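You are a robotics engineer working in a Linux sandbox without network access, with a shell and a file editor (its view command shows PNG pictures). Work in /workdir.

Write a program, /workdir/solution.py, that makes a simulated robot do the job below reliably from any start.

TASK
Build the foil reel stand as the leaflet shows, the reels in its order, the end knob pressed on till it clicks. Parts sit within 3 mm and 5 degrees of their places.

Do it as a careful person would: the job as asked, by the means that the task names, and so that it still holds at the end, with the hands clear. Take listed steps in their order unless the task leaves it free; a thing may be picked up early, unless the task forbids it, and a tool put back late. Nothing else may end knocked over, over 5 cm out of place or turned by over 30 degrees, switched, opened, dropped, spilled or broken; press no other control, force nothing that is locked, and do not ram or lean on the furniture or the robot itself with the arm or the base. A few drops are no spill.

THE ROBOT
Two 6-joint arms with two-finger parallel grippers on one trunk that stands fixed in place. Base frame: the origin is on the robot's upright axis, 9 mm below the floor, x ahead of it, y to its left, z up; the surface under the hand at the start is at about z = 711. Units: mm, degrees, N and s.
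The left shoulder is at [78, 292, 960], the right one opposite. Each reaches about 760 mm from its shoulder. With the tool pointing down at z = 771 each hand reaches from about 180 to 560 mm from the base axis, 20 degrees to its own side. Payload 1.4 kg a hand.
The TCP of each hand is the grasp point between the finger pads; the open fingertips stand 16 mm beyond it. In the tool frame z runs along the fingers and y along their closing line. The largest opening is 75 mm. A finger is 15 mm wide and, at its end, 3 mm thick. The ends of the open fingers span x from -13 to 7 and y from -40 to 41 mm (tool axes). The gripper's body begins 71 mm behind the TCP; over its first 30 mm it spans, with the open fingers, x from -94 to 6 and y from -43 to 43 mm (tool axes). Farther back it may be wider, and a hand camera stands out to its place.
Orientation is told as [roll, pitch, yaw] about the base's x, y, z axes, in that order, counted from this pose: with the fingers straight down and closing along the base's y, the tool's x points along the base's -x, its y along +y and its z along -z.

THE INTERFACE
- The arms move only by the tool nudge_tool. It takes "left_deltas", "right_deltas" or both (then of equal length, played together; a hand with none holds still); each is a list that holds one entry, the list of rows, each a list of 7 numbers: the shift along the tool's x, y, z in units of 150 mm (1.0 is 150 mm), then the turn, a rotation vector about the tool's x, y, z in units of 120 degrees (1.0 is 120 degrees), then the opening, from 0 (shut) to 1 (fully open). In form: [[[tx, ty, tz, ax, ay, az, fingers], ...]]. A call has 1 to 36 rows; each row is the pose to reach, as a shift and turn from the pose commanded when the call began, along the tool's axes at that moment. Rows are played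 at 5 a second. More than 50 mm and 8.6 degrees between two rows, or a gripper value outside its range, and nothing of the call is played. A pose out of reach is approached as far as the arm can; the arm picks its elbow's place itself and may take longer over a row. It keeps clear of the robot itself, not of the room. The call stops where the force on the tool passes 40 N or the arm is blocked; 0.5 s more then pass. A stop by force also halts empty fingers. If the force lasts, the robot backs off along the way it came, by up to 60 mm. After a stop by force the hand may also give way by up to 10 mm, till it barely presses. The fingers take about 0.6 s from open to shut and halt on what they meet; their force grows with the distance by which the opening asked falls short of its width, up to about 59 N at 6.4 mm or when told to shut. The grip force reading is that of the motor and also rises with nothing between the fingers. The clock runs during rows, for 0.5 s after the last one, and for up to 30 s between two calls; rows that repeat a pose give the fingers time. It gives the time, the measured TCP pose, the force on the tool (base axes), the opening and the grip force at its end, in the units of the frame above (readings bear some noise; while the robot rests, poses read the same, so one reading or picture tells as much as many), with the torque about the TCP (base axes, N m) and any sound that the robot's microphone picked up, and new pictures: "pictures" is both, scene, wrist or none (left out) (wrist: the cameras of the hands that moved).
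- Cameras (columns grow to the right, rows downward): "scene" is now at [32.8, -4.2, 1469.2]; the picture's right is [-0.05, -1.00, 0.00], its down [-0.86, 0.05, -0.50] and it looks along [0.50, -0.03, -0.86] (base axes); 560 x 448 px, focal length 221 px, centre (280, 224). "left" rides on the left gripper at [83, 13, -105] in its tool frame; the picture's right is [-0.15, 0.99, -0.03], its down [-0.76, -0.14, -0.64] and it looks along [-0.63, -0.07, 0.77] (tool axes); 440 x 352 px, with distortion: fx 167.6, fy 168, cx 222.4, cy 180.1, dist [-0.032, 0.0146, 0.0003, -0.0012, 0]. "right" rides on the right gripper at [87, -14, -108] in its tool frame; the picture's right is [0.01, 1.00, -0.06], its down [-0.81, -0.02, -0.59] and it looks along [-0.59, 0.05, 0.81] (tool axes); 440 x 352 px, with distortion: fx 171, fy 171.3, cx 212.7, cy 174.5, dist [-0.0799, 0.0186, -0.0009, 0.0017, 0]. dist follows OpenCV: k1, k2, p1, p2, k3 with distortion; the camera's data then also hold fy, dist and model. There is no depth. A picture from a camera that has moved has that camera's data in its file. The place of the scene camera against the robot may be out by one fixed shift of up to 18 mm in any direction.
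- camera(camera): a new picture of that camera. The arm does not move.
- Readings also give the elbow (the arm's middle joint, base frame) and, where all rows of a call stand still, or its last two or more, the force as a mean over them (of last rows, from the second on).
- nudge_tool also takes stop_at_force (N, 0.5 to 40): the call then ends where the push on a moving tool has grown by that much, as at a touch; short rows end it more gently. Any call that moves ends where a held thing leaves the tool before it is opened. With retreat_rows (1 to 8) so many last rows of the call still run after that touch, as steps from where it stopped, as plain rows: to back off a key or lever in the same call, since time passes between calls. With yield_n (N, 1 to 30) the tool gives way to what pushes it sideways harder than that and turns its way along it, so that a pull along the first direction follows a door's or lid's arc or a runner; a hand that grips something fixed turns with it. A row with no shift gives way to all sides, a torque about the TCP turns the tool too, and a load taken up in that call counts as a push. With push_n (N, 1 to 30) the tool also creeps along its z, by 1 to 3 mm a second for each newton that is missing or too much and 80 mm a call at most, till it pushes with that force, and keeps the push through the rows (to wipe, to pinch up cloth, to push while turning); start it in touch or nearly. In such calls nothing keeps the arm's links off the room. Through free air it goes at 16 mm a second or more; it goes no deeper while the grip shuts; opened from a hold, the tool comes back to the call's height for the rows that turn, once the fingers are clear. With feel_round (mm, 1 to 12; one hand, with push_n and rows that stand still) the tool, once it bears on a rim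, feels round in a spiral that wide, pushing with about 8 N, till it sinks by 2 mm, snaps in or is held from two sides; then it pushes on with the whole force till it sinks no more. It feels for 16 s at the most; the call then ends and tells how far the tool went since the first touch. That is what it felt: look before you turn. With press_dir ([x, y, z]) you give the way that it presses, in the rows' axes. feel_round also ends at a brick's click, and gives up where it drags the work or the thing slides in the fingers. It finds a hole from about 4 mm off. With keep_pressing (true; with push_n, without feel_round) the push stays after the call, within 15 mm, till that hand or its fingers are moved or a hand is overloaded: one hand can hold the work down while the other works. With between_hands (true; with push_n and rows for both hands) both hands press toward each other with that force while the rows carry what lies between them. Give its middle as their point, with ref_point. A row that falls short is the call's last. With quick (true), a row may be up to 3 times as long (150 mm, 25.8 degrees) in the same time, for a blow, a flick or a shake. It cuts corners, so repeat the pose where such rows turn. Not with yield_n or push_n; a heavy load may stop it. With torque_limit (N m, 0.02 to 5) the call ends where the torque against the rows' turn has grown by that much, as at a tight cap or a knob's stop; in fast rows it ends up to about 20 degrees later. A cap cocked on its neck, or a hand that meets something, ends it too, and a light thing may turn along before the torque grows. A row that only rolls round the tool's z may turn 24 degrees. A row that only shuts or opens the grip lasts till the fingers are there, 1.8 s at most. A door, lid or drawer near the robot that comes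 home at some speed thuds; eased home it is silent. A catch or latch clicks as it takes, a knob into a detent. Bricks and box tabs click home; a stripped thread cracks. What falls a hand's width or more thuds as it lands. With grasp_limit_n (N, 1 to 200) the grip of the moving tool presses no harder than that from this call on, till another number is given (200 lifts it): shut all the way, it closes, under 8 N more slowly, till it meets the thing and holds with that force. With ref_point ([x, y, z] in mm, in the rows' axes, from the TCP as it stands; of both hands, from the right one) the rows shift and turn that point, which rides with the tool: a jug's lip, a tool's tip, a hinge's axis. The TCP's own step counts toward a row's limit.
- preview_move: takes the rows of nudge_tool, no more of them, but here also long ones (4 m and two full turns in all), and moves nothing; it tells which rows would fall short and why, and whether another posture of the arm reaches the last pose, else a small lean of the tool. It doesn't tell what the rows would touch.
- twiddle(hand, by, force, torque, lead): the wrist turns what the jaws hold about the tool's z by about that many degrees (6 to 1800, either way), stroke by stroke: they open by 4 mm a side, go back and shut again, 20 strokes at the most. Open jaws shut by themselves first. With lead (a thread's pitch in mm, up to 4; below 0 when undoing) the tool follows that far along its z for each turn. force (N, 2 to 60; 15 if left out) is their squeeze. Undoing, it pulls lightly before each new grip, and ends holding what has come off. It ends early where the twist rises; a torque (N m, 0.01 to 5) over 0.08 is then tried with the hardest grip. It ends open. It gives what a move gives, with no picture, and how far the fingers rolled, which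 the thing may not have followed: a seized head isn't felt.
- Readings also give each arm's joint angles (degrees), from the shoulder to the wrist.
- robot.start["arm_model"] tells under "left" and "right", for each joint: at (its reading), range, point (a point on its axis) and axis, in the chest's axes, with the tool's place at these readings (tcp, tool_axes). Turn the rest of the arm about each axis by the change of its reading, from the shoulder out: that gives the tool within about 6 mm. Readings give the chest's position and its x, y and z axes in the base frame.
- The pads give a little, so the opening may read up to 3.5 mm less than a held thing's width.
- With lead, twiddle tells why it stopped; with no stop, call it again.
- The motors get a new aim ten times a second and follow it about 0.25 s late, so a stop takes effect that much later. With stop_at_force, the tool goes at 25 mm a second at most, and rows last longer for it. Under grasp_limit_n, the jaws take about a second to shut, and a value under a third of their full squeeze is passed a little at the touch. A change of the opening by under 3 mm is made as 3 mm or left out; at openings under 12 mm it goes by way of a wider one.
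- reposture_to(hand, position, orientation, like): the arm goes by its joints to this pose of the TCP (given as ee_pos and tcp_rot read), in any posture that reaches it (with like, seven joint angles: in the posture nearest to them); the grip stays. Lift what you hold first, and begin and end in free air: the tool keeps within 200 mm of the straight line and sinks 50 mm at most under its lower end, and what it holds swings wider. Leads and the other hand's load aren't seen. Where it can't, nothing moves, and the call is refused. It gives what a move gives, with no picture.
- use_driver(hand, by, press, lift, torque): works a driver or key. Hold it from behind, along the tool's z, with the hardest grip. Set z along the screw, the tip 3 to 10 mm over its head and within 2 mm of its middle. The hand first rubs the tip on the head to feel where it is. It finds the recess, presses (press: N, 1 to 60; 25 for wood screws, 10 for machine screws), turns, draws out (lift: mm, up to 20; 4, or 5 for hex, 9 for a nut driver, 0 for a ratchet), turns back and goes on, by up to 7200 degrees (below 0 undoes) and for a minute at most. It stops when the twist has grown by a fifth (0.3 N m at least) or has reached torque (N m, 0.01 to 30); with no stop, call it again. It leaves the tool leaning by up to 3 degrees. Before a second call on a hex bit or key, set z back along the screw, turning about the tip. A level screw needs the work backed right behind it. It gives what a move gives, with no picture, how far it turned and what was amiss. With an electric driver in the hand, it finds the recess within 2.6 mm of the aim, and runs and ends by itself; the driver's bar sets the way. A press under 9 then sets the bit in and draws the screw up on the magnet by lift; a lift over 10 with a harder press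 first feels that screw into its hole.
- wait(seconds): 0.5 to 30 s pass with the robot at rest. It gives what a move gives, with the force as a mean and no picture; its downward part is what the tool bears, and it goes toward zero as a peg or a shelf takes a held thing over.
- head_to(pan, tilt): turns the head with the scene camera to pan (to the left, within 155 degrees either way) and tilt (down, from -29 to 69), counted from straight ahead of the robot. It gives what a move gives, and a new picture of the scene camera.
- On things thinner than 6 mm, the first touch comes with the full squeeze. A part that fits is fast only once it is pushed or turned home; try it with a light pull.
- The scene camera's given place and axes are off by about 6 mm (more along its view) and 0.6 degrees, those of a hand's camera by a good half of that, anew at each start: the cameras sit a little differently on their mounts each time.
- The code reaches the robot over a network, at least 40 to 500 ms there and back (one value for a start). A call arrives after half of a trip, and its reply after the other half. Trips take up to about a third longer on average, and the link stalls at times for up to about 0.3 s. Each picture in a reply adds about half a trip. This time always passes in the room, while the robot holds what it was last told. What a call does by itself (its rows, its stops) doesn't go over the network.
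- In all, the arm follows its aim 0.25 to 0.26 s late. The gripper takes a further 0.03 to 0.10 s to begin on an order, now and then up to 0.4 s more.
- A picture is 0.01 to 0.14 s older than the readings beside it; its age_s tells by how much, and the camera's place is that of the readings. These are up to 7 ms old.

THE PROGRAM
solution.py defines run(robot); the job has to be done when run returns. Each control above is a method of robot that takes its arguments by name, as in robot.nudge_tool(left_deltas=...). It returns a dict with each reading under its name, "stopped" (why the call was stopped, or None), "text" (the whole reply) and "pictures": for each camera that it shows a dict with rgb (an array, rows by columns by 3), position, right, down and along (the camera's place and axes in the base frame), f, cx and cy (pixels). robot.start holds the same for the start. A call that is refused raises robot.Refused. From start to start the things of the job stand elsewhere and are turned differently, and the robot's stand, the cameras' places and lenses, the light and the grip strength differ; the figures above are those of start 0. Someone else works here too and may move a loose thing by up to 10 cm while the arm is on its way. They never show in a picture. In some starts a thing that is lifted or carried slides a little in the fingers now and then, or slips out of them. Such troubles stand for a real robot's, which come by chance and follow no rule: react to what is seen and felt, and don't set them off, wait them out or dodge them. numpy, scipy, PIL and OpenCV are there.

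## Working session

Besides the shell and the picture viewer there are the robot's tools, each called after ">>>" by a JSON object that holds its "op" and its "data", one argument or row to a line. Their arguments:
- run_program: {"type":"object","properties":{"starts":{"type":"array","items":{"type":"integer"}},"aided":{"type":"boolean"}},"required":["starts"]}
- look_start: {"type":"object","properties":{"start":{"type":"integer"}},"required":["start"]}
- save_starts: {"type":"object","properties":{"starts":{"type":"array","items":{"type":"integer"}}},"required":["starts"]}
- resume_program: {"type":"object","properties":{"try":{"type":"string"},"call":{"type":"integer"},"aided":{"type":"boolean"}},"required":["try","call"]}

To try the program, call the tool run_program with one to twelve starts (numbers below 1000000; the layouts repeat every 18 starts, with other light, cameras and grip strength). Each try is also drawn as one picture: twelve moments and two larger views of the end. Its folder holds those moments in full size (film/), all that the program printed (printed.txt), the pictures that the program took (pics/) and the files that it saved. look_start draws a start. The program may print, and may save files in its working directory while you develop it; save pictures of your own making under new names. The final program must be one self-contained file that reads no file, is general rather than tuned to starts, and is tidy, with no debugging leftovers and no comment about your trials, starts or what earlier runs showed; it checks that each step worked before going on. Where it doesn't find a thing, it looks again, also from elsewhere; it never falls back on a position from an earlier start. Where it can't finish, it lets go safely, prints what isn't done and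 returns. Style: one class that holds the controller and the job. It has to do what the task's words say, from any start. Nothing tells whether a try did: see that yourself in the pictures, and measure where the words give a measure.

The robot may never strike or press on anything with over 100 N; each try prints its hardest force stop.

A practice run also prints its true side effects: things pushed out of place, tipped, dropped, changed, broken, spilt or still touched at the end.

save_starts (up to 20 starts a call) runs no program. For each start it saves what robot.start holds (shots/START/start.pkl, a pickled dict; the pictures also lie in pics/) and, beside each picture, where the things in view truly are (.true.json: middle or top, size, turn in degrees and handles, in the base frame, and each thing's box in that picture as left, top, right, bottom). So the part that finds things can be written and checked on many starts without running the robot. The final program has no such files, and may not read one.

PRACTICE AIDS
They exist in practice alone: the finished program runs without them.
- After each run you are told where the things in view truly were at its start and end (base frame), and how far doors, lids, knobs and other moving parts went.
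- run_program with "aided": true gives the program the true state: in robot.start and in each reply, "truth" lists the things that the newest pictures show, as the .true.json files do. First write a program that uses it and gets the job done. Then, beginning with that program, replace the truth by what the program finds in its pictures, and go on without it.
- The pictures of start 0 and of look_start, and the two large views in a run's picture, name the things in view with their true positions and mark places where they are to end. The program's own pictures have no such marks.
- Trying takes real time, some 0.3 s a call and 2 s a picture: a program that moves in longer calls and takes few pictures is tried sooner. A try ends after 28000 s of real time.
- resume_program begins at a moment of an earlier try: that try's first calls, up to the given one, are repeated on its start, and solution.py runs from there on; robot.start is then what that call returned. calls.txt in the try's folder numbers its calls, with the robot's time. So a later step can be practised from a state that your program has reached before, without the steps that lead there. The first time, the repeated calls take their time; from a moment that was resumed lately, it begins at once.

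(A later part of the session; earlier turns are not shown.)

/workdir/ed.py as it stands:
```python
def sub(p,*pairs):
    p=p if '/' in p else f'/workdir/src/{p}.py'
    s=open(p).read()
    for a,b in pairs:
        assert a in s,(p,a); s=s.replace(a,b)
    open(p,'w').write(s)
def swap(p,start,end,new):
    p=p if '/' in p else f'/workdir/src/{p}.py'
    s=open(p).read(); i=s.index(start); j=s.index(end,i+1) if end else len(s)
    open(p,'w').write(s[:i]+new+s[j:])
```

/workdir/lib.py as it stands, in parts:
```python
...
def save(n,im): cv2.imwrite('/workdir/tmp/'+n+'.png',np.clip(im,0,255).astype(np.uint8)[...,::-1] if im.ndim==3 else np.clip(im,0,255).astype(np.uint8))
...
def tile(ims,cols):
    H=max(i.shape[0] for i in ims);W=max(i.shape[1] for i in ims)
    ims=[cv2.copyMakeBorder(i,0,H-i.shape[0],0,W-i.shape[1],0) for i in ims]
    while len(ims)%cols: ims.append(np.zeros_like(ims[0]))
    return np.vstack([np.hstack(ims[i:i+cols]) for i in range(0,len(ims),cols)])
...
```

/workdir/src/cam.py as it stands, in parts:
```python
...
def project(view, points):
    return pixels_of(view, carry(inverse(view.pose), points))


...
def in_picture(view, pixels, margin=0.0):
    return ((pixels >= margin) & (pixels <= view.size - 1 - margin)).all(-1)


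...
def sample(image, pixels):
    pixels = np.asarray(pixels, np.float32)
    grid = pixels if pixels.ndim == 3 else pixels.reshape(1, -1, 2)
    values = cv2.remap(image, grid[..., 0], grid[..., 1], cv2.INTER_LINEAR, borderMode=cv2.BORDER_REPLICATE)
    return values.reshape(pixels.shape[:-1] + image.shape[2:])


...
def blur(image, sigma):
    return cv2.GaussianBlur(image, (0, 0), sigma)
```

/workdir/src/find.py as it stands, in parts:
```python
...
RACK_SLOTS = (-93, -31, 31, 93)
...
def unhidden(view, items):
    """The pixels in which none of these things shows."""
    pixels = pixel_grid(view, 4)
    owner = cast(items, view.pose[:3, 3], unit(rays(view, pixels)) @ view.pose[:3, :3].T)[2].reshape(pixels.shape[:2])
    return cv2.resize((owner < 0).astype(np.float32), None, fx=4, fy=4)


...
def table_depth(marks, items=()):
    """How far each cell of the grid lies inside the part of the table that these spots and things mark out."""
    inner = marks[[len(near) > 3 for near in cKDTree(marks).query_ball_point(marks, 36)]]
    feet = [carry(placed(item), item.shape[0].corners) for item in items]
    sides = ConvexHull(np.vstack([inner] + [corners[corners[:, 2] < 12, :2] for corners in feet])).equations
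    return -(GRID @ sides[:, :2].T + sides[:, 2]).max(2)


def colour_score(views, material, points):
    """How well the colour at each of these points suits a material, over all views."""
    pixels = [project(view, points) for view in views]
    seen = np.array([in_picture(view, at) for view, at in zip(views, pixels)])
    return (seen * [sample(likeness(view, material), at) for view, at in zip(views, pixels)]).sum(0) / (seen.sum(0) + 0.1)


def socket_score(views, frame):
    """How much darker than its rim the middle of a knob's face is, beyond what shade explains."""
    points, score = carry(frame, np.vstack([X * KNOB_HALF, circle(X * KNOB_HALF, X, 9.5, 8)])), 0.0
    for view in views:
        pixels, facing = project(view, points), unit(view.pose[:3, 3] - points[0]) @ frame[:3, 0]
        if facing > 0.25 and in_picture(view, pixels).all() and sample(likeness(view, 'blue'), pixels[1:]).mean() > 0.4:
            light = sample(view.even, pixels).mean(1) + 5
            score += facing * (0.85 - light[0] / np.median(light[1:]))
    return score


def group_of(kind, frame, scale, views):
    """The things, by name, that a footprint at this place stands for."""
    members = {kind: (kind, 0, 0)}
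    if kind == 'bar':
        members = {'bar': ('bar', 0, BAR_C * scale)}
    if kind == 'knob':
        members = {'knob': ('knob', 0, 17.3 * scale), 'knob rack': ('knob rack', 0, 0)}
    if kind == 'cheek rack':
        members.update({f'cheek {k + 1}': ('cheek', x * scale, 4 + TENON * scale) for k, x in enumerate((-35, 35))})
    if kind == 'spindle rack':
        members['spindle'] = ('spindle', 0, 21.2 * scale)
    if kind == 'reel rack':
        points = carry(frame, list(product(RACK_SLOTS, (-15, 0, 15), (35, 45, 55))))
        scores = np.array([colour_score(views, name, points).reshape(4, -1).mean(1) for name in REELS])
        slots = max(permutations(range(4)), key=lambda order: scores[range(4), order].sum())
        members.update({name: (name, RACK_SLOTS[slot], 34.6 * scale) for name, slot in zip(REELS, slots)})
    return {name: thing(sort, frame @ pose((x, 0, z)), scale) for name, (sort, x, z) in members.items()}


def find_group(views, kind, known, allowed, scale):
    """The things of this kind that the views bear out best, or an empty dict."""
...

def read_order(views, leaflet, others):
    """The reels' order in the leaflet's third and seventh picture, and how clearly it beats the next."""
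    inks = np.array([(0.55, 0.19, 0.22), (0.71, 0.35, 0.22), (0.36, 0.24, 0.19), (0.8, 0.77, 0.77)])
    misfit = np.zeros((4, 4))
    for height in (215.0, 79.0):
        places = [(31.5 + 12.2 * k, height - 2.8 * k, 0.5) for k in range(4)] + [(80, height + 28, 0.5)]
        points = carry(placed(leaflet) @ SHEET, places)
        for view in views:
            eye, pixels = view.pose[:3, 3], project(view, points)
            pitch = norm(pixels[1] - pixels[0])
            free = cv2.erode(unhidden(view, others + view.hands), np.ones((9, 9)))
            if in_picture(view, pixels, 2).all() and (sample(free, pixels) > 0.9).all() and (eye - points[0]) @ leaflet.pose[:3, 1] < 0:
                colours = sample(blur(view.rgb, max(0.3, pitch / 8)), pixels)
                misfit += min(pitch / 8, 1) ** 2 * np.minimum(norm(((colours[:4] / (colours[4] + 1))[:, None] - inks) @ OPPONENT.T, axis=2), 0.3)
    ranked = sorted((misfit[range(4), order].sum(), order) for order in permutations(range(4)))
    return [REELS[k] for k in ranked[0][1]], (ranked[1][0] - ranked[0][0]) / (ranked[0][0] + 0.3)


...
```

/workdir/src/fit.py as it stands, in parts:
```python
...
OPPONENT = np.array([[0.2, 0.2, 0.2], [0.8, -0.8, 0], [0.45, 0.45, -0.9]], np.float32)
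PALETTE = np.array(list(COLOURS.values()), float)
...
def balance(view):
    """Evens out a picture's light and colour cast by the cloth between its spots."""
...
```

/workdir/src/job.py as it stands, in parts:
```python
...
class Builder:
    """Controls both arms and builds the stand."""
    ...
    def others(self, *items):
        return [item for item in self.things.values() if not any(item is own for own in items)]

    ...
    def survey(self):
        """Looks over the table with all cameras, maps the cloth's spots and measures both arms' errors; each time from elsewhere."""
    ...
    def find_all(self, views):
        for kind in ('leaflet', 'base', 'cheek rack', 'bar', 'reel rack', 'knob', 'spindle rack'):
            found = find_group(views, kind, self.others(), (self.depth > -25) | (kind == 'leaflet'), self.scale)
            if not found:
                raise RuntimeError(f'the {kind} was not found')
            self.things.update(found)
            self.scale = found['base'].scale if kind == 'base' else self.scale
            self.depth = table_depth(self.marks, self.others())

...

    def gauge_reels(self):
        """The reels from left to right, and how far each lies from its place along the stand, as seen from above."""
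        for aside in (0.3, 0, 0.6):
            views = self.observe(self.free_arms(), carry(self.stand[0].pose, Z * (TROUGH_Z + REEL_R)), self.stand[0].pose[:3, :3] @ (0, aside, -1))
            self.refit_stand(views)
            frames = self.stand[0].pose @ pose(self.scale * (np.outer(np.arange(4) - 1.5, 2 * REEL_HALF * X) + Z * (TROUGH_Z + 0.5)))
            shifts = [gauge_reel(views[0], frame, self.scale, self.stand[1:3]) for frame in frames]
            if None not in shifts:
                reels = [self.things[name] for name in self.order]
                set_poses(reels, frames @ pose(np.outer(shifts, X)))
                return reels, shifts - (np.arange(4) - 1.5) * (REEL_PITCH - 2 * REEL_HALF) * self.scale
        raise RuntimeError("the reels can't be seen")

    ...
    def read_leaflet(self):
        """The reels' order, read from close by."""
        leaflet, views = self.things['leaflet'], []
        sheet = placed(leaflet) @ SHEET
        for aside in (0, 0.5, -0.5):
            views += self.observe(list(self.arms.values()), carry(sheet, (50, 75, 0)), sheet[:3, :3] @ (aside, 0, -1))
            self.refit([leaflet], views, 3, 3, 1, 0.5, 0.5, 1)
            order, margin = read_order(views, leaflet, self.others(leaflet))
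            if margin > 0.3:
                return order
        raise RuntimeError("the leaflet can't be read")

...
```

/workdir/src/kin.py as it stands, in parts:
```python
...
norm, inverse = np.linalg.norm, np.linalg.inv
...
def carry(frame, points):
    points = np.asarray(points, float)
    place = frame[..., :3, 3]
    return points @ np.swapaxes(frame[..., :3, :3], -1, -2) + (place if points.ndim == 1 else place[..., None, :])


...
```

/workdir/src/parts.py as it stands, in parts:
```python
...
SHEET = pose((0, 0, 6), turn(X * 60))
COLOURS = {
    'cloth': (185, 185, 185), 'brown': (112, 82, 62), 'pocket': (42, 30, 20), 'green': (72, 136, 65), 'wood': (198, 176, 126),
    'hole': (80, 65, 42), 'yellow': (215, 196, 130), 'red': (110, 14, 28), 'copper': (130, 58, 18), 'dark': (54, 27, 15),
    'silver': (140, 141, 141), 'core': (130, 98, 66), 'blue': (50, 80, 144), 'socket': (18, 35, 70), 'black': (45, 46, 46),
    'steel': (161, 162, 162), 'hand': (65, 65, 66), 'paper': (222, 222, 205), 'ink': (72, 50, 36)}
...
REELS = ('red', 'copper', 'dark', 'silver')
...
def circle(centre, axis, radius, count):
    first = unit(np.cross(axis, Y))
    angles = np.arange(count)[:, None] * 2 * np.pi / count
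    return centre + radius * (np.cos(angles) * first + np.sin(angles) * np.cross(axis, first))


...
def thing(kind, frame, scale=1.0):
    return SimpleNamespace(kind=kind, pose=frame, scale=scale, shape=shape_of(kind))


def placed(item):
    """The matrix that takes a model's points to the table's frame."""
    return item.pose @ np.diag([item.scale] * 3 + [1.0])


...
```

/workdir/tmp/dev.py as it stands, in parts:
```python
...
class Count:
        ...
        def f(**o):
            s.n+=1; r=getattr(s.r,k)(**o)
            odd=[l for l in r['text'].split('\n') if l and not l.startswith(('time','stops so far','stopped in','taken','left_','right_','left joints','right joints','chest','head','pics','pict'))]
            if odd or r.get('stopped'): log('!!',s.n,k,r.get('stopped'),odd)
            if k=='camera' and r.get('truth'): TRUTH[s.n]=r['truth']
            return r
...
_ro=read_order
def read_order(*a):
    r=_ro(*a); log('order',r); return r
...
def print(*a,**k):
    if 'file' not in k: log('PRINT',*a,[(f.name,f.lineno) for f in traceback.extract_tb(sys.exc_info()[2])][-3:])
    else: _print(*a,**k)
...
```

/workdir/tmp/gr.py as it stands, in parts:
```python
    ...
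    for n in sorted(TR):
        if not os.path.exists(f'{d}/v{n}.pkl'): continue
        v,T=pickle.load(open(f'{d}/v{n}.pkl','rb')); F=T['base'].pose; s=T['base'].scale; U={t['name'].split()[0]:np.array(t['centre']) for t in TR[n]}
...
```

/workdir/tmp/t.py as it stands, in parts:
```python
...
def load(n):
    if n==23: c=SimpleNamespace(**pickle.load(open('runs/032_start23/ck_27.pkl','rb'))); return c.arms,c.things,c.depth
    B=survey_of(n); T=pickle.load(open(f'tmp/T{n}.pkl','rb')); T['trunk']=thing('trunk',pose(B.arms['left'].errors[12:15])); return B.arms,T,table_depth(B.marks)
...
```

>>> {"op": "run_program", "data": {
  "starts": [38,39,41,42,43,46,47,48,50,51,52,53],
  "aided": true
}}

```text
start 38: the program ran to its end; ended at 763 s after 389 calls; force stops 0; side effects: none; picture: runs/036_start38/film.png
truly, at the start (base frame, mm): reel stand base middle [575.0, -166.0, 710.0], turned 42.0 degrees; stand cheek middle [485.0, 250.0, 754.0], turned -76.0 degrees; stand cheek middle [501.0, 183.0, 754.0], turned -76.0 degrees; red foil reel middle [369.0, 70.0, 729.0], turned -88.0 degrees; silver foil reel middle [325.0, 251.0, 729.0], turned -98.0 degrees; copper foil reel middle [354.0, 130.0, 729.0], turned -88.0 degrees; dark foil reel middle [339.0, 191.0, 729.0], turned -88.0 degrees; steel spindle middle [418.0, -263.0, 716.0], turned -166.0 degrees; top bar middle [324.0, -92.0, 704.0], turned 114.0 degrees; blue end knob middle [370.0, -65.0, 712.0], turned 104.0 degrees
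truly, at the end (base frame, mm): reel stand base middle [492.0, 3.0, 710.0], turned -91.0 degrees; stand cheek middle [493.0, 75.0, 754.0], turned -91.0 degrees; stand cheek middle [491.0, -68.0, 754.0], turned -91.0 degrees; red foil reel middle [492.0, 50.0, 747.0], turned -1.0 degrees; silver foil reel middle [492.0, 18.0, 747.0], turned -1.0 degrees; copper foil reel middle [492.0, -12.0, 747.0], turned -1.0 degrees; dark foil reel middle [491.0, -45.0, 747.0], turned 179.0 degrees; steel spindle middle [492.0, -2.0, 749.0], turned -180.0 degrees; top bar middle [492.0, 3.0, 800.0], turned 89.0 degrees; blue end knob middle [493.0, 96.0, 749.0], turned 2.0 degrees

start 39: the program ran to its end; ended at 749 s after 385 calls; force stops 0; side effects: none; picture: runs/036_start39/film.png
truly, at the start (base frame, mm): reel stand base middle [499.0, 123.0, 716.0], turned 88.0 degrees; stand cheek middle [447.0, 383.0, 760.0], turned -76.0 degrees; stand cheek middle [463.0, 316.0, 760.0], turned -76.0 degrees; red foil reel middle [332.0, 202.0, 735.0], turned -75.0 degrees; silver foil reel middle [287.0, 383.0, 735.0], turned -74.0 degrees; copper foil reel middle [317.0, 262.0, 735.0], turned -74.0 degrees; dark foil reel middle [302.0, 323.0, 735.0], turned -74.0 degrees; steel spindle middle [384.0, -131.0, 722.0], turned 7.0 degrees; top bar middle [504.0, -120.0, 710.0], turned -30.0 degrees; blue end knob middle [334.0, 67.0, 718.0], turned 104.0 degrees
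truly, at the end (base frame, mm): reel stand base middle [453.0, 139.0, 716.0], turned -90.0 degrees; stand cheek middle [453.0, 67.0, 760.0], turned -89.0 degrees; stand cheek middle [452.0, 212.0, 760.0], turned -90.0 degrees; red foil reel middle [452.0, 186.0, 754.0], turned 1.0 degrees; silver foil reel middle [452.0, 154.0, 754.0], turned 1.0 degrees; copper foil reel middle [453.0, 123.0, 754.0], turned 0.0 degrees; dark foil reel middle [453.0, 93.0, 754.0], turned -180.0 degrees; steel spindle middle [452.0, 133.0, 756.0], turned -1.0 degrees; top bar middle [451.0, 139.0, 807.0], turned -90.0 degrees; blue end knob middle [451.0, 232.0, 756.0], turned -180.0 degrees

start 41: the program ran to its end; ended at 383 s after 156 calls; force stops 0; side effects: none; picture: runs/036_start41/film.png
truly, at the start (base frame, mm): reel stand base middle [569.0, -137.0, 713.0], turned 133.0 degrees; stand cheek middle [612.0, 159.0, 755.0], turned -95.0 degrees; stand cheek middle [606.0, 92.0, 755.0], turned -95.0 degrees; copper foil reel middle [450.0, 88.0, 731.0], turned 80.0 degrees; silver foil reel middle [461.0, 211.0, 731.0], turned 87.0 degrees; red foil reel middle [445.0, 26.0, 731.0], turned 80.0 degrees; dark foil reel middle [456.0, 150.0, 731.0], turned 80.0 degrees; steel spindle middle [386.0, -305.0, 718.0], turned -6.0 degrees; top bar middle [559.0, -340.0, 707.0], turned 160.0 degrees; blue end knob middle [403.0, -103.0, 714.0], turned -95.0 degrees
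truly, at the end (base frame, mm): reel stand base middle [569.0, -137.0, 713.0], turned 133.0 degrees; stand cheek middle [612.0, 159.0, 755.0], turned -95.0 degrees; stand cheek middle [606.0, 92.0, 755.0], turned -95.0 degrees; copper foil reel middle [450.0, 88.0, 731.0], turned 80.0 degrees; silver foil reel middle [461.0, 211.0, 731.0], turned 87.0 degrees; red foil reel middle [445.0, 26.0, 731.0], turned 80.0 degrees; dark foil reel middle [456.0, 150.0, 731.0], turned 80.0 degrees; steel spindle middle [386.0, -305.0, 718.0], turned -6.0 degrees; top bar middle [559.0, -340.0, 707.0], turned 160.0 degrees; blue end knob middle [403.0, -103.0, 714.0], turned -95.0 degrees

start 42: the program ran to its end; ended at 901 s after 503 calls; force stops 0; side effects: none; picture: runs/036_start42/film.png
truly, at the start (base frame, mm): reel stand base middle [543.0, -124.0, 709.0], turned -113.0 degrees; stand cheek middle [620.0, 148.0, 752.0], turned -102.0 degrees; stand cheek middle [607.0, 82.0, 752.0], turned -102.0 degrees; red foil reel middle [439.0, 36.0, 727.0], turned -113.0 degrees; silver foil reel middle [477.0, 218.0, 727.0], turned 74.0 degrees; copper foil reel middle [451.0, 97.0, 727.0], turned -113.0 degrees; dark foil reel middle [464.0, 158.0, 727.0], turned -113.0 degrees; steel spindle middle [341.0, -286.0, 714.0], turned 170.0 degrees; top bar middle [496.0, -393.0, 703.0], turned -157.0 degrees; blue end knob middle [382.0, -87.0, 711.0], turned -102.0 degrees; leaflet middle [765.0, -214.0, 820.0], turned -97.0 degrees
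truly, at the end (base frame, mm): reel stand base middle [521.0, -56.0, 709.0], turned -110.0 degrees; stand cheek middle [544.0, 10.0, 752.0], turned -110.0 degrees; stand cheek middle [497.0, -123.0, 752.0], turned -110.0 degrees; red foil reel middle [535.0, -15.0, 746.0], turned -20.0 degrees; silver foil reel middle [525.0, -44.0, 746.0], turned -20.0 degrees; copper foil reel middle [515.0, -71.0, 746.0], turned 160.0 degrees; dark foil reel middle [504.0, -102.0, 746.0], turned 160.0 degrees; steel spindle middle [519.0, -61.0, 747.0], turned -21.0 degrees; top bar middle [520.0, -56.0, 797.0], turned -110.0 degrees; blue end knob middle [551.0, 30.0, 747.0], turned 160.0 degrees

start 43: the program ran to its end; ended at 701 s after 352 calls; force stops 0; side effects: none; picture: runs/036_start43/film.png
truly, at the start (base frame, mm): reel stand base middle [570.0, 87.0, 716.0], turned 106.0 degrees; stand cheek middle [476.0, 354.0, 759.0], turned -76.0 degrees; stand cheek middle [492.0, 288.0, 759.0], turned -76.0 degrees; copper foil reel middle [345.0, 235.0, 735.0], turned 20.0 degrees; silver foil reel middle [316.0, 356.0, 735.0], turned 7.0 degrees; red foil reel middle [360.0, 175.0, 735.0], turned 20.0 degrees; dark foil reel middle [331.0, 296.0, 735.0], turned 20.0 degrees; steel spindle middle [409.0, -158.0, 722.0], turned -166.0 degrees; top bar middle [574.0, -179.0, 710.0], turned 42.0 degrees; blue end knob middle [361.0, 40.0, 718.0], turned -76.0 degrees
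truly, at the end (base frame, mm): reel stand base middle [489.0, 73.0, 716.0], turned -111.0 degrees; stand cheek middle [514.0, 139.0, 759.0], turned -111.0 degrees; stand cheek middle [464.0, 7.0, 759.0], turned -112.0 degrees; copper foil reel middle [505.0, 117.0, 753.0], turned -21.0 degrees; silver foil reel middle [495.0, 89.0, 753.0], turned -20.0 degrees; red foil reel middle [483.0, 59.0, 753.0], turned -21.0 degrees; dark foil reel middle [473.0, 31.0, 753.0], turned -21.0 degrees; steel spindle middle [487.0, 68.0, 755.0], turned 160.0 degrees; top bar middle [489.0, 72.0, 805.0], turned 69.0 degrees; blue end knob middle [521.0, 159.0, 755.0], turned 159.0 degrees

start 46: the program ran to its end; ended at 758 s after 404 calls; force stops 0; side effects: none; picture: runs/036_start46/film.png
truly, at the start (base frame, mm): reel stand base middle [610.0, -89.0, 716.0], turned 98.0 degrees; stand cheek middle [584.0, 259.0, 758.0], turned -85.0 degrees; stand cheek middle [589.0, 195.0, 758.0], turned -85.0 degrees; copper foil reel middle [437.0, 163.0, 734.0], turned 165.0 degrees; silver foil reel middle [426.0, 286.0, 734.0], turned 164.0 degrees; red foil reel middle [442.0, 101.0, 734.0], turned 79.0 degrees; dark foil reel middle [431.0, 225.0, 734.0], turned 165.0 degrees; steel spindle middle [441.0, -235.0, 721.0], turned 4.0 degrees; top bar middle [508.0, -253.0, 710.0], turned 98.0 degrees; blue end knob middle [423.0, -33.0, 718.0], turned -85.0 degrees; leaflet middle [813.0, -55.0, 845.0], turned -84.0 degrees
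truly, at the end (base frame, mm): reel stand base middle [560.0, 66.0, 716.0], turned -82.0 degrees; stand cheek middle [550.0, 134.0, 758.0], turned -83.0 degrees; stand cheek middle [580.0, 6.0, 764.0], turned -82.0 degrees; copper foil reel middle [553.0, 111.0, 751.0], turned 8.0 degrees; silver foil reel middle [557.0, 83.0, 751.0], turned 8.0 degrees; red foil reel middle [561.0, 56.0, 751.0], turned 8.0 degrees; dark foil reel middle [565.0, 28.0, 751.0], turned 8.0 degrees; steel spindle middle [474.0, 88.0, 711.0], turned -171.0 degrees; top bar middle [499.0, -253.0, 710.0], turned 97.0 degrees; blue end knob middle [423.0, -33.0, 718.0], turned -93.0 degrees

start 47: the program ran to its end; ended at 453 s after 222 calls; force stops 0; side effects: none; picture: runs/036_start47/film.png
truly, at the start (base frame, mm): reel stand base middle [478.0, 157.0, 719.0], turned -85.0 degrees; stand cheek middle [433.0, 365.0, 764.0], turned -76.0 degrees; stand cheek middle [450.0, 297.0, 764.0], turned -76.0 degrees; red foil reel middle [318.0, 185.0, 738.0], turned 174.0 degrees; silver foil reel middle [274.0, 366.0, 738.0], turned 108.0 degrees; copper foil reel middle [303.0, 245.0, 738.0], turned 174.0 degrees; dark foil reel middle [288.0, 305.0, 738.0], turned -92.0 degrees; steel spindle middle [368.0, -149.0, 725.0], turned 13.0 degrees; top bar middle [523.0, -82.0, 713.0], turned -39.0 degrees; blue end knob middle [320.0, 50.0, 721.0], turned 104.0 degrees
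truly, at the end (base frame, mm): reel stand base middle [460.0, 139.0, 719.0], turned -70.0 degrees; stand cheek middle [485.0, 70.0, 764.0], turned -70.0 degrees; stand cheek middle [433.0, 211.0, 765.0], turned -70.0 degrees; red foil reel middle [442.0, 188.0, 757.0], turned -9.0 degrees; silver foil reel middle [453.0, 164.0, 793.0], turned -91.0 degrees; copper foil reel middle [476.0, 94.0, 756.0], turned 20.0 degrees; dark foil reel middle [466.0, 122.0, 756.0], turned 20.0 degrees; steel spindle middle [368.0, -149.0, 725.0], turned 13.0 degrees; top bar middle [523.0, -82.0, 713.0], turned -39.0 degrees; blue end knob middle [320.0, 50.0, 721.0], turned 104.0 degrees

start 48: the program ran to its end; ended at 1048 s after 563 calls; force stops 0; side effects: none; picture: runs/036_start48/film.png
truly, at the start (base frame, mm): reel stand base middle [468.0, -243.0, 721.0], turned -16.0 degrees; stand cheek middle [552.0, 30.0, 766.0], turned -100.0 degrees; stand cheek middle [540.0, -39.0, 766.0], turned -100.0 degrees; red foil reel middle [374.0, -90.0, 741.0], turned 81.0 degrees; silver foil reel middle [405.0, 93.0, 741.0], turned -11.0 degrees; copper foil reel middle [385.0, -29.0, 741.0], turned 81.0 degrees; dark foil reel middle [395.0, 32.0, 741.0], turned 81.0 degrees; steel spindle middle [289.0, -417.0, 727.0], turned -10.0 degrees; top bar middle [409.0, -510.0, 715.0], turned -162.0 degrees; blue end knob middle [323.0, -215.0, 724.0], turned 80.0 degrees
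truly, at the end (base frame, mm): reel stand base middle [425.0, -278.0, 721.0], turned -100.0 degrees; stand cheek middle [437.0, -206.0, 766.0], turned -100.0 degrees; stand cheek middle [413.0, -350.0, 766.0], turned -99.0 degrees; red foil reel middle [432.0, -231.0, 760.0], turned 170.0 degrees; silver foil reel middle [427.0, -262.0, 760.0], turned -10.0 degrees; copper foil reel middle [422.0, -292.0, 760.0], turned -10.0 degrees; dark foil reel middle [416.0, -327.0, 760.0], turned 171.0 degrees; steel spindle middle [423.0, -283.0, 761.0], turned -10.0 degrees; top bar middle [425.0, -278.0, 813.0], turned -100.0 degrees; blue end knob middle [440.0, -185.0, 761.0], turned 171.0 degrees

start 50: the program ran to its end; ended at 1446 s after 824 calls; force stops 0; side effects: none; picture: runs/036_start50/film.png
truly, at the start (base frame, mm): reel stand base middle [477.0, -119.0, 713.0], turned -151.0 degrees; stand cheek middle [492.0, 185.0, 757.0], turned -90.0 degrees; stand cheek middle [492.0, 117.0, 757.0], turned -90.0 degrees; red foil reel middle [338.0, 37.0, 732.0], turned -107.0 degrees; silver foil reel middle [337.0, 223.0, 732.0], turned 123.0 degrees; copper foil reel middle [338.0, 99.0, 732.0], turned -107.0 degrees; dark foil reel middle [337.0, 161.0, 732.0], turned -108.0 degrees; steel spindle middle [310.0, -299.0, 719.0], turned -1.0 degrees; top bar middle [472.0, -325.0, 707.0], turned 168.0 degrees; blue end knob middle [309.0, -95.0, 716.0], turned 90.0 degrees
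truly, at the end (base frame, mm): reel stand base middle [441.0, -55.0, 713.0], turned -99.0 degrees; stand cheek middle [428.0, -126.0, 757.0], turned -99.0 degrees; stand cheek middle [452.0, 16.0, 757.0], turned -99.0 degrees; red foil reel middle [449.0, -9.0, 750.0], turned -9.0 degrees; silver foil reel middle [443.0, -39.0, 750.0], turned -9.0 degrees; copper foil reel middle [438.0, -71.0, 750.0], turned 171.0 degrees; dark foil reel middle [433.0, -104.0, 750.0], turned 171.0 degrees; steel spindle middle [310.0, -299.0, 719.0], turned -1.0 degrees; top bar middle [472.0, -325.0, 707.0], turned 168.0 degrees; blue end knob middle [309.0, -95.0, 716.0], turned 90.0 degrees

start 51: the program ran to its end; ended at 593 s after 318 calls; force stops 0; side effects: none; picture: runs/036_start51/film.png
truly, at the start (base frame, mm): reel stand base middle [508.0, -110.0, 719.0], turned 56.0 degrees; stand cheek middle [572.0, 170.0, 762.0], turned -104.0 degrees; stand cheek middle [557.0, 105.0, 762.0], turned -104.0 degrees; copper foil reel middle [402.0, 124.0, 738.0], turned -106.0 degrees; silver foil reel middle [431.0, 245.0, 738.0], turned -106.0 degrees; red foil reel middle [387.0, 64.0, 738.0], turned -106.0 degrees; dark foil reel middle [417.0, 185.0, 738.0], turned -106.0 degrees; steel spindle middle [278.0, -255.0, 725.0], turned -15.0 degrees; top bar middle [360.0, -344.0, 714.0], turned -93.0 degrees; blue end knob middle [327.0, -57.0, 721.0], turned -104.0 degrees; leaflet middle [750.0, -144.0, 828.0], turned -91.0 degrees
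truly, at the end (base frame, mm): reel stand base middle [417.0, -94.0, 719.0], turned -100.0 degrees; stand cheek middle [404.0, -162.0, 762.0], turned -101.0 degrees; stand cheek middle [430.0, -25.0, 762.0], turned -100.0 degrees; copper foil reel middle [425.0, -50.0, 756.0], turned -11.0 degrees; silver foil reel middle [420.0, -78.0, 756.0], turned -11.0 degrees; red foil reel middle [414.0, -109.0, 756.0], turned -10.0 degrees; dark foil reel middle [408.0, -140.0, 756.0], turned 170.0 degrees; steel spindle middle [416.0, -99.0, 758.0], turned -12.0 degrees; top bar middle [418.0, -93.0, 807.0], turned 80.0 degrees; blue end knob middle [434.0, -5.0, 758.0], turned 169.0 degrees

start 52: the program ran to its end; ended at 663 s after 353 calls; force stops 0; side effects: none; picture: runs/036_start52/film.png
truly, at the start (base frame, mm): reel stand base middle [484.0, -262.0, 720.0], turned 160.0 degrees; stand cheek middle [558.0, 112.0, 764.0], turned -99.0 degrees; stand cheek middle [547.0, 43.0, 764.0], turned -99.0 degrees; copper foil reel middle [391.0, 51.0, 739.0], turned -109.0 degrees; silver foil reel middle [410.0, 174.0, 739.0], turned 143.0 degrees; red foil reel middle [382.0, -10.0, 739.0], turned -109.0 degrees; dark foil reel middle [401.0, 112.0, 739.0], turned -109.0 degrees; steel spindle middle [301.0, -338.0, 726.0], turned -9.0 degrees; top bar middle [265.0, -217.0, 714.0], turned 80.0 degrees; blue end knob middle [332.0, -136.0, 722.0], turned 81.0 degrees; leaflet middle [772.0, -158.0, 837.0], turned -100.0 degrees
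truly, at the end (base frame, mm): reel stand base middle [433.0, -200.0, 720.0], turned -99.0 degrees; stand cheek middle [444.0, -128.0, 764.0], turned -99.0 degrees; stand cheek middle [422.0, -271.0, 764.0], turned -99.0 degrees; copper foil reel middle [440.0, -151.0, 758.0], turned 171.0 degrees; silver foil reel middle [435.0, -184.0, 758.0], turned 171.0 degrees; red foil reel middle [431.0, -215.0, 758.0], turned 171.0 degrees; dark foil reel middle [425.0, -247.0, 758.0], turned 171.0 degrees; steel spindle middle [432.0, -205.0, 760.0], turned -9.0 degrees; top bar middle [433.0, -200.0, 811.0], turned 81.0 degrees; blue end knob middle [447.0, -107.0, 760.0], turned -9.0 degrees

start 53: the program ran to its end; ended at 909 s after 470 calls; force stops 0; side effects: none; picture: runs/036_start53/film.png
truly, at the start (base frame, mm): reel stand base middle [499.0, -58.0, 707.0], turned -80.0 degrees; stand cheek middle [466.0, 203.0, 750.0], turned -90.0 degrees; stand cheek middle [468.0, 136.0, 750.0], turned -92.0 degrees; copper foil reel middle [312.0, 118.0, 726.0], turned -114.0 degrees; silver foil reel middle [311.0, 242.0, 726.0], turned 85.0 degrees; red foil reel middle [312.0, 56.0, 726.0], turned -114.0 degrees; dark foil reel middle [311.0, 180.0, 726.0], turned -118.0 degrees; steel spindle middle [285.0, -280.0, 713.0], turned -1.0 degrees; top bar middle [417.0, -330.0, 701.0], turned -16.0 degrees; blue end knob middle [283.0, -77.0, 709.0], turned -90.0 degrees; leaflet middle [692.0, -127.0, 834.0], turned -92.0 degrees
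truly, at the end (base frame, mm): reel stand base middle [437.0, -23.0, 707.0], turned -84.0 degrees; stand cheek middle [428.0, 47.0, 750.0], turned -84.0 degrees; stand cheek middle [444.0, -92.0, 750.0], turned -84.0 degrees; copper foil reel middle [431.0, 21.0, 744.0], turned 7.0 degrees; silver foil reel middle [434.0, -8.0, 744.0], turned -174.0 degrees; red foil reel middle [438.0, -39.0, 744.0], turned -174.0 degrees; dark foil reel middle [441.0, -69.0, 744.0], turned 6.0 degrees; steel spindle middle [437.0, -30.0, 745.0], turned 5.0 degrees; top bar middle [436.0, -24.0, 795.0], turned 96.0 degrees; blue end knob middle [426.0, 65.0, 745.0], turned -177.0 degrees
```

```bash
cd /workdir && ./sm 036 "" 8
```

```text
runs/036_start38: ba26 ch49 ch82 re100 da116 co134 si157 sp173 kn253 ba296 
 58 SLID cheek [3.6 -1.1 -1.5 -0.5 -0.2 0.2]
 72 SLID cheek [-5.1 -0.7 -4.6 0 0.8 -1 ]
 91 SLID cheek [4.5 -0.9 0.5 -0.6 -0.6 0 ]
 145 SLID copper [0.3 4.3 0.6 -0.1 0 0.3]
 379 SLID bar [0 -2.9 2 -0.6 0.1 -0.2]
runs/036_start39: ba26 ch39 ch55 re71 da90 co107 si124 sp147 kn235 ba274 
runs/036_start41: 
 PRINT Trouble: the leaflet cant be read [(prepare, 1915), (prepare, 1794), (read_leaflet, 1787)]
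 PRINT Trouble: the leaflet cant be read [(prepare, 1915), (prepare, 1794), (read_leaflet, 1787)]
 PRINT Trouble: the leaflet cant be read [(prepare, 1915), (prepare, 1794), (read_leaflet, 1787)]
 PRINT Trouble: the leaflet cant be read [(prepare, 1915), (prepare, 1794), (read_leaflet, 1787)]
 PRINT Trouble: the leaflet cant be read [(prepare, 1915), (prepare, 1794), (read_leaflet, 1787)]
 PRINT Not done Not fitted: all parts []
runs/036_start42: ba28 ch41 ch61 re81 da104 co131 si153 sp173 kn305 ba347 
 117 SLID dark [0.3 0.3 -0.2 4 -1.5 -0.3]
 261 SLID spindle [-0.2 4.2 -0.7 -0.5 0.2 -1.9]
runs/036_start43: ba26 ch39 ch56 co73 da88 re108 si132 sp149 kn231 ba267 
 46 SLID cheek [3.8 -2.4 -0.4 -0.1 -0.5 0.5]
 115 SLID red [1.1 2.7 2.3 0.2 -0.1 0.2]
 248 SLID knob [-1.6 -2.2 2.7 1.1 -0.4 0.2]
runs/036_start46: ba26 ch58 ch75 co111 da131 re149 si168 sp184 kn337 
 54 SLID base [-0.3 -0.9 -3.7 -0.3 0.1 0 ]
 65 SLID cheek [2.3 -0.9 -3.6 -0.2 -0.5 0.2]
 85 SLID cheek [5.4 2.2 -13.9 -0.7 -3.3 -0.8]
 337 fit spindle 0.00/7 0.00/7 0.00/7 0.00/7 None
 PRINT Trouble: the fingers missed the spindle [(set_knob, 1691), (pinch_in_stand, 1498), (pinch, 1492)]
 PRINT Trouble: the fingers missed the spindle [(set_knob, 1691), (pinch_in_stand, 1498), (pinch, 1492)]
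 PRINT Trouble: the fingers missed the spindle [(set_knob, 1691), (pinch_in_stand, 1498), (pinch, 1492)]
 PRINT Trouble: the fingers missed the spindle [(set_knob, 1691), (pinch_in_stand, 1498), (pinch, 1492)]
runs/036_start47: ba74 ch87 ch103 re121 da140 co157 si176 
 PRINT Trouble: the reel rack was not found [(prepare, 1915), (prepare, 1790), (find_all, 1407)]
 PRINT Trouble: the reel rack was not found [(prepare, 1915), (prepare, 1790), (find_all, 1407)]
 174 fit copper 0.17/159 0.47/147 0.18/168 0.18/174 None
 199 fit silver 0.27/62 0.48/61 0.37/64 0.31/72 None
 201 fit silver 0.44/106 0.53/109 0.55/107 0.46/110 None
 204 fit silver 0.36/145 0.32/133 0.39/151 0.30/162 None
 PRINT Trouble: the silver is not where it was [(set_part, 1824), (set_reel, 1612), (add_to_stand, 1570)]
 PRINT Trouble: silver [(find_again, 1929), (find_again, 1417), (find_group, 779)]
runs/036_start48: ba76 ch89 ch106 re127 da146 co167 si183 sp198 kn412 ba451 
 PRINT Trouble: the reel rack was not found [(prepare, 1915), (prepare, 1790), (find_all, 1407)]
 PRINT Trouble: the reel rack was not found [(prepare, 1915), (prepare, 1790), (find_all, 1407)]
 PRINT Trouble: the spindle does not go through [(persist, 1815), (set_part, 1824), (set_spindle, 1666)]
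runs/036_start50: ba90 ch101 ch119 re137 da158 co175 si192 sp213 
 PRINT Trouble: the leaflet cant be read [(prepare, 1915), (prepare, 1794), (read_leaflet, 1787)]
 PRINT Trouble: the leaflet cant be read [(prepare, 1915), (prepare, 1794), (read_leaflet, 1787)]
 PRINT Trouble: the reels do not stay in their places [(persist, 1815), (space_reels, 1729)]
 PRINT Trouble: the reels do not stay in their places [(persist, 1815), (space_reels, 1729)]
 PRINT Trouble: the reels do not stay in their places [(persist, 1815), (space_reels, 1729)]
 PRINT Trouble: the reels do not stay in their places [(persist, 1815), (space_reels, 1729)]
 PRINT Trouble: the reels do not stay in their places [(persist, 1815), (space_reels, 1729)]
 PRINT Not done Not fitted: spindle, knob, bar []
runs/036_start51: ba26 ch49 ch65 co83 da100 re117 si139 sp157 kn215 ba249 
runs/036_start52: ba26 ch38 ch56 co76 da92 re108 si127 sp142 kn228 ba265 
 134 SLID silver [0.4 0.8 2.9 1.9 -0.3 0.4]
runs/036_start53: ba26 ch61 ch79 co96 da112 re138 si156 sp173 kn315 ba348 
 PRINT Trouble: the fingers missed the base [(shift, 1755), (fetch, 1515), (pinch, 1492)]
 45 fit base 0.11/306 0.12/327 None
 PRINT Trouble: the base is not where it was [(fetch, 1515), (pinch, 1484), (refit_stand, 1450)]
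 49 found base [-58.9 -10.4 -0.4 0.1 0 -0.2]
 135 fit dark 0.47/6 0.50/7 0.07/14 0.08/20 None
```

```bash
cd /workdir && grep -h "order" runs/03[56]*/log.txt | cut -c1-70 | sed "s/'//g" | awk '{printf "%s%s%s%s %.2f | ", substr($2,3,1),substr($3,1,1),substr($4,1,1),substr($5,1,1),substr($6,index($6,"(")+1)}'; echo; ./lg 41 | head -12 | cut -c1-120; ls runs/036_start41/v*.pkl | head -5; cat vw.py
```

```text
csrd 0.41 | csrd 0.45 | csrd 0.58 | csrd 0.67 | csrd 0.33 | rscd 0.43 | rscd 0.49 | rscd 0.43 | rscd 0.08 | csrd 0.06 | csrd 0.09 | rscd 0.08 | csrd 0.06 | csrd 0.09 | rscd 0.06 | csrd 0.05 | csrd 0.09 | rscd 0.08 | csrd 0.05 | csrd 0.08 | rscd 0.09 | csrd 0.06 | csrd 0.17 | rscd 0.22 | rscd 0.39 | csrd 0.57 | csrd 0.49 | rscd 0.40 | rscd 0.21 | rscd 0.43 | rcds 0.00 | rscd 0.16 | rscd 0.23 | rcds 0.00 | rscd 0.15 | rscd 0.21 | rscd 0.27 | rscd 0.34 | csrd 0.53 | csrd 0.50 | csrd 0.34 | 
runs/036_start41
 26 look right 1 None
 26 fit leaflet 0.97/188 [-1.3 -1 -3.5 -0.3 0.1 0.1]
 order (['red', 'silver', 'copper', 'dark'], np.float64(0.07593422872691996))
 28 look right 6 None
 28 fit leaflet 0.74/386 0.74/386 [0.5 2.2 -0.8 0.5 -0.1 0 ]
 order (['copper', 'silver', 'red', 'dark'], np.float64(0.055383461780672896))
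 30 look right 8 [-2.8 -0.6 -0.7 -0.4 -1.4 -0.1]
 30 fit leaflet 0.80/510 0.80/509 [0.6 1.1 1.6 -0.1 -0.1 0.1]
 order (['copper', 'silver', 'red', 'dark'], np.float64(0.08621259668710639))
 PRINT Trouble: the leaflet can't be read [('prepare', 1915), ('prepare', 1794), ('read_leaflet', 1787)]
 30 recover
runs/036_start41/v119.pkl
runs/036_start41/v121.pkl
runs/036_start41/v123.pkl
runs/036_start41/v150.pkl
runs/036_start41/v152.pkl
from lib import *
# vw.py RUN scale crop n[:name] ...
d=sorted(glob.glob('runs/*'+sys.argv[1].strip('-')+'*'))[-1]; sc=float(sys.argv[2]); crop=int(sys.argv[3]); ims=[]
for a in sys.argv[4:]:
    n,_,name=a.partition(':'); raw=n.endswith('r'); v,T=pickle.load(open(f'{d}/v{n.strip("r")}.pkl','rb'))
    I=[t for k,t in T.items() if name and k.startswith(name.replace('_',' '))][:1]; I+=[t for t in T.values() if not any(t is i for i in I)]
    im=cv2.resize(v.rgb,None,fx=sc,fy=sc,interpolation=cv2.INTER_CUBIC) if raw else draw(v,I,sc,rot=False)
    if crop:
        c=((project(v,I[0].pose[:3,3]) if name else v.centre)*sc).astype(int); c=np.clip(c,crop//2,np.array(im.shape[1::-1])-crop//2); im=im[c[1]-crop//2:c[1]+crop//2,c[0]-crop//2:c[0]+crop//2]
    im=np.ascontiguousarray(im); cv2.putText(im,n,(3,14),0,.5,(255,0,0),1); ims.append(im)
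save('a',tile(ims,min(len(ims),max(1,1500//ims[0].shape[1]))))
```

```bash
cd /workdir && cat > tmp/lf.py <<'E'
from lib import *
ims=[]
for a in sys.argv[1:]:
    r,n=a.split(':'); d=sorted(glob.glob('runs/*'+r))[-1]; v,T=pickle.load(open(f'{d}/v{n}.pkl','rb')); L=T['leaflet']; F=placed(L)@SHEET; sc=2.2
    A,B=np.meshgrid(np.arange(-5,108,1/sc),np.arange(262,40,-1/sc)); im=np.ascontiguousarray(np.clip(sample(v.rgb.astype(np.float32),project(v,carry(F,np.dstack([A,B,0*A])))),0,255).astype(np.uint8))
    for h in (215,79):
        for k in range(4): cv2.circle(im,(int((31.5+12.2*k+5)*sc),int((262-h+2.8*k)*sc)),2,(0,255,255),-1)
    cv2.putText(im,a+' %.3f'%L.scale,(3,14),0,.45,(255,0,0),1); ims.append(im)
save('a',tile(ims,6))
E
./py tmp/lf.py start41:26 start41:28 start41:30 start50:26 start50:28 start39:26
```

```text
(no output)
```

View /workdir/tmp/a.png

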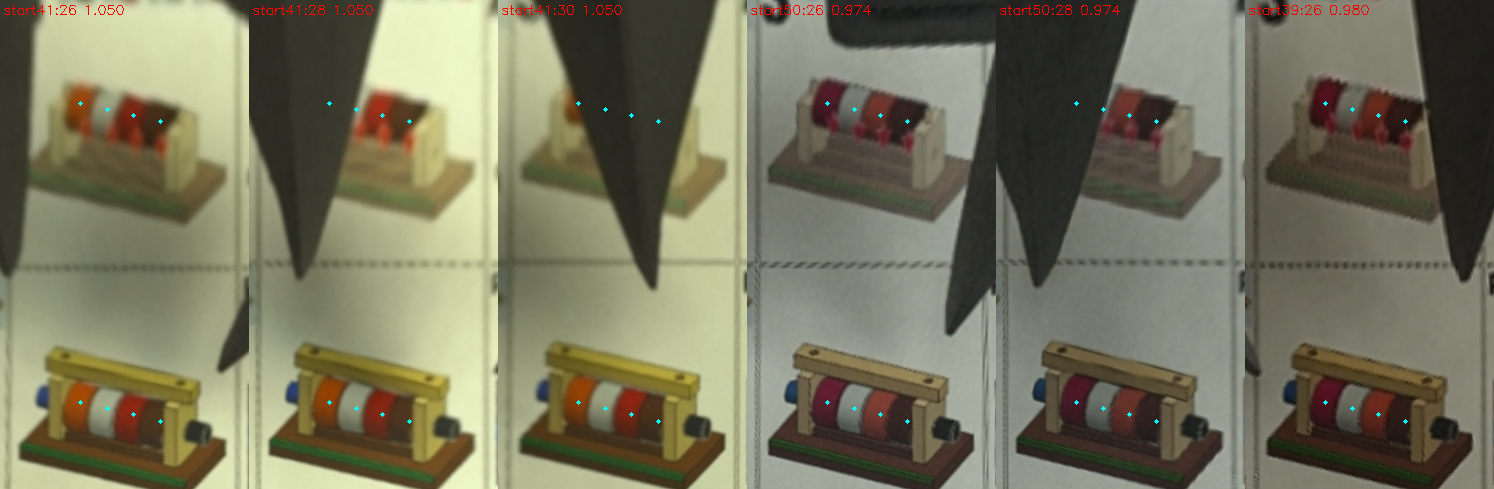

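```bash
cd /workdir && cat >> lib.py <<'E'
def replay(run):
    d=sorted(glob.glob('/workdir/runs/*'+run))[-1]; f=d+'/sv.pkl'
    if not os.path.exists(f):
        rec=pickle.load(open(d+'/rec.pkl','rb')); b=Builder.__new__(Builder); pics=[p for p in sorted(glob.glob(d+'/pics/*.png')) if '000_' not in p]
        cks=sorted(glob.glob(d+'/ck_*.pkl'),key=lambda p:int(p.split('ck_')[1][:-4])); vars(b).update(pickle.load(open(cks[0],'rb'))); b.surveys=0
        def pic(**o):
            p=pics.pop(0); n,c=os.path.basename(p)[:-4].split('_'); j=json.load(open(p[:-3]+'json')); j['rgb']=cv2.imread(p)[...,::-1]; r=[x for x in rec if x['n']<int(n)][-1]
            for h,a in b.arms.items(): a.q=r[h][1]; a.gap=75
            return {'pictures':{c:j}}
        b.robot=SimpleNamespace(camera=pic,head_to=pic); b.glide=b.reposture=lambda *a:0
        V=b.survey()
        for v in V: v.rgb=v.rgb.astype(np.uint8); del v.even,v.opponent
        pickle.dump((V,b.marks,b.things),open(f,'wb'))
    b=Builder.__new__(Builder); V,b.marks,b.things=pickle.load(open(f,'rb')); b.depth=table_depth(b.marks); b.scale=.98
    for v in V: v.rgb=v.rgb.astype(np.float32); balance(v)
    return b,V
E
cat > tmp/e.py <<'E'
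from ed import *
swap('find','def colour_score','def socket_score','''def name_reels(colours):
    """Which reel has which of these four colours, and how well their differences bear that out (1 at best)."""
    models = np.array([COLOURS[name] for name in REELS]) @ OPPONENT.T
    order = list(max(permutations(range(4)), key=lambda order: (colours @ OPPONENT.T * models[list(order)]).sum()))
    first, second = np.triu_indices(4, 1)
    seen, wanted = (colours[first] - colours[second]) @ OPPONENT.T, models[order][first] - models[order][second]
    return [REELS[k] for k in order], ((seen * wanted).sum(1) / (wanted ** 2).sum(1)).min()


def colour_at(views, points):
    """The colour that most views show at these points."""
    pixels = [project(view, points) for view in views]
    return np.median(np.vstack([PALETTE[0]] + [sample(view.even, at)[in_picture(view, at)] for view, at in zip(views, pixels)]), 0)


''')
swap('find',"        points = carry(frame, list(product(RACK_SLOTS","    return {name: thing(sort",'''        names, _ = name_reels(np.array([colour_at(views, carry(frame, list(product([x], (-15, 0, 15), (45, 55))))) for x in RACK_SLOTS]))
        members.update({name: (name, x, 34.6 * scale) for name, x in zip(names, RACK_SLOTS)})
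''')
swap('find','def read_order','def gauge_reel','''def read_order(views, leaflet, others):
    """The reels' order in the leaflet's third and seventh picture, and how clear it is."""
    readings = []
    for height, view in product((215.0, 79.0), views):
        places = [(31.5 + 12.2 * k, height - 2.8 * k, 0.5) for k in range(4)] + [(80, height + 28, 0.5)]
        pixels = project(view, carry(placed(leaflet) @ SHEET, places))
        free = cv2.erode(unhidden(view, others + view.hands), np.ones((9, 9)))
        if in_picture(view, pixels, 2).all() and (sample(free, pixels) > 0.9).all():
            colours = sample(blur(view.rgb, max(0.3, norm(pixels[1] - pixels[0]) / 8)), pixels)
            readings.append(200 * colours[:4] / (colours[4] + 1))
    return name_reels(np.median(readings or np.zeros((1, 4, 3)), 0))


''')
sub('job',("if margin > 0.3:","if margin > 0.35:"))
E
./py tmp/e.py; cat > tmp/fa.py <<'E'
from lib import *
_ft=fit_things; OUT=[]; _nr=name_reels; _se=search
def fit_things(v,items,*a):
    r=_ft(v,items,*a)
    if len(items)==1 and len(a)==2: OUT.append('%s%d'%(items[0].kind[0],99*r.share))
    return r
def name_reels(c):
    r=_nr(c); OUT.append('|m%.1f'%r[1]); return r
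def search(*a):
    r=_se(*a); OUT.append('S%d'%(100*r[0][0])); return r
for run in sys.argv[1:]:
    b,V=replay(run); res=[]
    for kind in ('leaflet', 'base', 'cheek rack', 'bar', 'reel rack', 'knob', 'spindle rack'):
        OUT.clear(); f=find_group(V,kind,b.others(),(b.depth>-25)|(kind=='leaflet'),b.scale); b.things.update(f)
        if f and kind=='base': b.scale=f['base'].scale
        b.depth=table_depth(b.marks,b.others()); res.append(('' if f else 'NO:')+' '.join(OUT[:{'cheek rack':3,'reel rack':6,'spindle rack':2}.get(kind,1)]+([max(OUT[1:])] if not kind.endswith('rack') else [])))
    d=sorted(glob.glob('runs/*'+run))[-1]; n=min(int(p.split('/v')[1][:-4]) for p in glob.glob(d+'/v*.pkl')); v,T=pickle.load(open(f'{d}/v{n}.pkl','rb')); v.rgb=v.rgb.astype(np.float32); o=read_order([v],T['leaflet'],[t for k,t in T.items() if k!='leaflet'])
    print(run[-2:],' / '.join(res),''.join(n[0] for n in o[0]),'%.2f'%o[1],flush=True)
E
cat > par <<'E'
#!/bin/bash
# par script runs... : two at a time
s=$1; shift; a=(); b=(); i=0; for r in "$@"; do r=${r#runs/}; ((i++%2)) && b+=($r) || a+=($r); done
cd /workdir; ./py $s "${a[@]}" > tmp/o1 2>&1 & ./py $s "${b[@]}" > tmp/o2 2>&1; wait; cat tmp/o1 tmp/o2
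E
chmod +x par; time ./par tmp/fa.py runs/035_* runs/036_*
```

```text
Traceback (most recent call last):
  File "/workdir/tmp/fa.py", line 16, in <module>
    b.depth=table_depth(b.marks,b.others()); res.append(('' if f else 'NO:')+' '.join(OUT[:{'cheek rack':3,'reel rack':6,'spindle rack':2}.get(kind,1)]+([max(OUT[1:])] if not kind.endswith('rack') else [])))
                                                                                                                                                          ~~~^^^^^^^^^
ValueError: max() iterable argument is empty
Traceback (most recent call last):
  File "/workdir/tmp/fa.py", line 16, in <module>
    b.depth=table_depth(b.marks,b.others()); res.append(('' if f else 'NO:')+' '.join(OUT[:{'cheek rack':3,'reel rack':6,'spindle rack':2}.get(kind,1)]+([max(OUT[1:])] if not kind.endswith('rack') else [])))
                                                                                                                                                          ~~~^^^^^^^^^
ValueError: max() iterable argument is empty
real	0m6.627s
user	0m12.030s
sys	0m0.560s
```

```bash
cd /workdir && sed -i 's/^from lib import \*/exec(open("lib.py").read())/' tmp/fa.py && time ./par tmp/fa.py runs/035_* runs/036_*
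```

```text
19 S71 l97 / S32 b96 / S39 c99 c92 / S36 b97 / S49 |m1.2 r96 c97 d71 s79 / S56 k93 / S55 s76 csrd 0.72
23 S65 l88 / S35 b88 / S39 c96 c96 / S37 b91 / S37 |m1.1 r85 c82 d66 s87 / S59 k81 / S62 s15 csrd 0.55
27 S73 l98 / S56 b96 / S39 c97 c96 / S31 b99 / S41 |m1.6 r82 c78 d75 s82 / S59 k99 / S76 s84 csrd 0.68
38 S74 l96 / S30 b92 / S39 c97 c87 / S44 b90 / S42 |m1.4 r89 c79 d65 s84 / S65 k73 / NO:S42 s15 rscd 0.52
41 S57 l84 / S31 b86 / S34 c97 c85 / S32 b89 / S50 |m0.8 r81 c81 d53 s77 / S63 k79 / S52 s80 csrd 1.15
43 NO:S55 l30 / S38 b62 / S35 c61 c99 / S36 b82 / S45 |m1.1 r63 c71 d85 s71 / S60 k76 / NO:S73 s40 csrd 0.62
47 S66 l66 / S44 b68 / S34 c54 c57 / S36 b99 / NO:S22 |m0.8 r56 c45 d53 s50 / S59 k89 / S65 s44 rscd 0.72
50 S70 l75 / S52 b90 / S36 c96 c96 / S38 b99 / S35 |m0.7 r87 c83 d67 s84 / S64 k97 / S77 s72 rcds 0.00
52 S74 l79 / S45 b94 / S37 c98 c86 / S42 b91 / S51 |m0.9 r93 c87 d67 s88 / S64 k98 / S76 s82 csrd 0.69
22 S68 l71 / S29 b97 / S32 c85 c71 / S39 b91 / S43 |m0.9 r87 c85 d67 s66 / S62 k92 / S72 s77 csrd 0.73
26 S67 l79 / S40 b96 / S39 c91 c94 / S34 b99 / S48 |m0.8 r88 c88 d69 s89 / S65 k83 / S75 s90 csrd 0.71
31 S73 l94 / S37 b90 / S40 c95 c89 / S42 b96 / S39 |m0.6 r83 c86 d56 s81 / S65 k82 / S61 s76 rscd 0.68
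39 S75 l80 / S39 b84 / S41 c94 c98 / NO:S27 b37 / S41 |m1.0 r83 c73 d88 s78 / S57 k78 / S75 s77 rscd 0.69
42 S52 l73 / S53 b87 / S33 c82 c82 / S32 b82 / S42 |m0.3 r81 c76 d60 s74 / S65 k86 / S78 s73 rscd 0.67
46 S75 l89 / S40 b97 / S42 c95 c86 / S36 b96 / S38 |m0.7 r78 c76 d59 s77 / S48 k71 / S77 s89 csrd 0.71
48 S70 l96 / S47 b97 / S44 c94 c94 / S28 b99 / NO:S48 |m0.1 s7 r9 d12 c8 / S59 k70 / S80 s81 rscd 0.74
51 S42 l51 / S34 b83 / S33 c95 c93 / S33 b99 / S40 |m1.0 r85 c79 d58 s87 / S61 k78 / S44 s62 csrd 0.66
53 S59 l79 / S47 b86 / S33 c76 c71 / S37 b99 / S34 |m0.7 r90 c73 d49 s68 / S64 k87 / S62 s72 csrd 0.76
real	2m23.955s
user	4m34.982s
sys	0m2.063s
```

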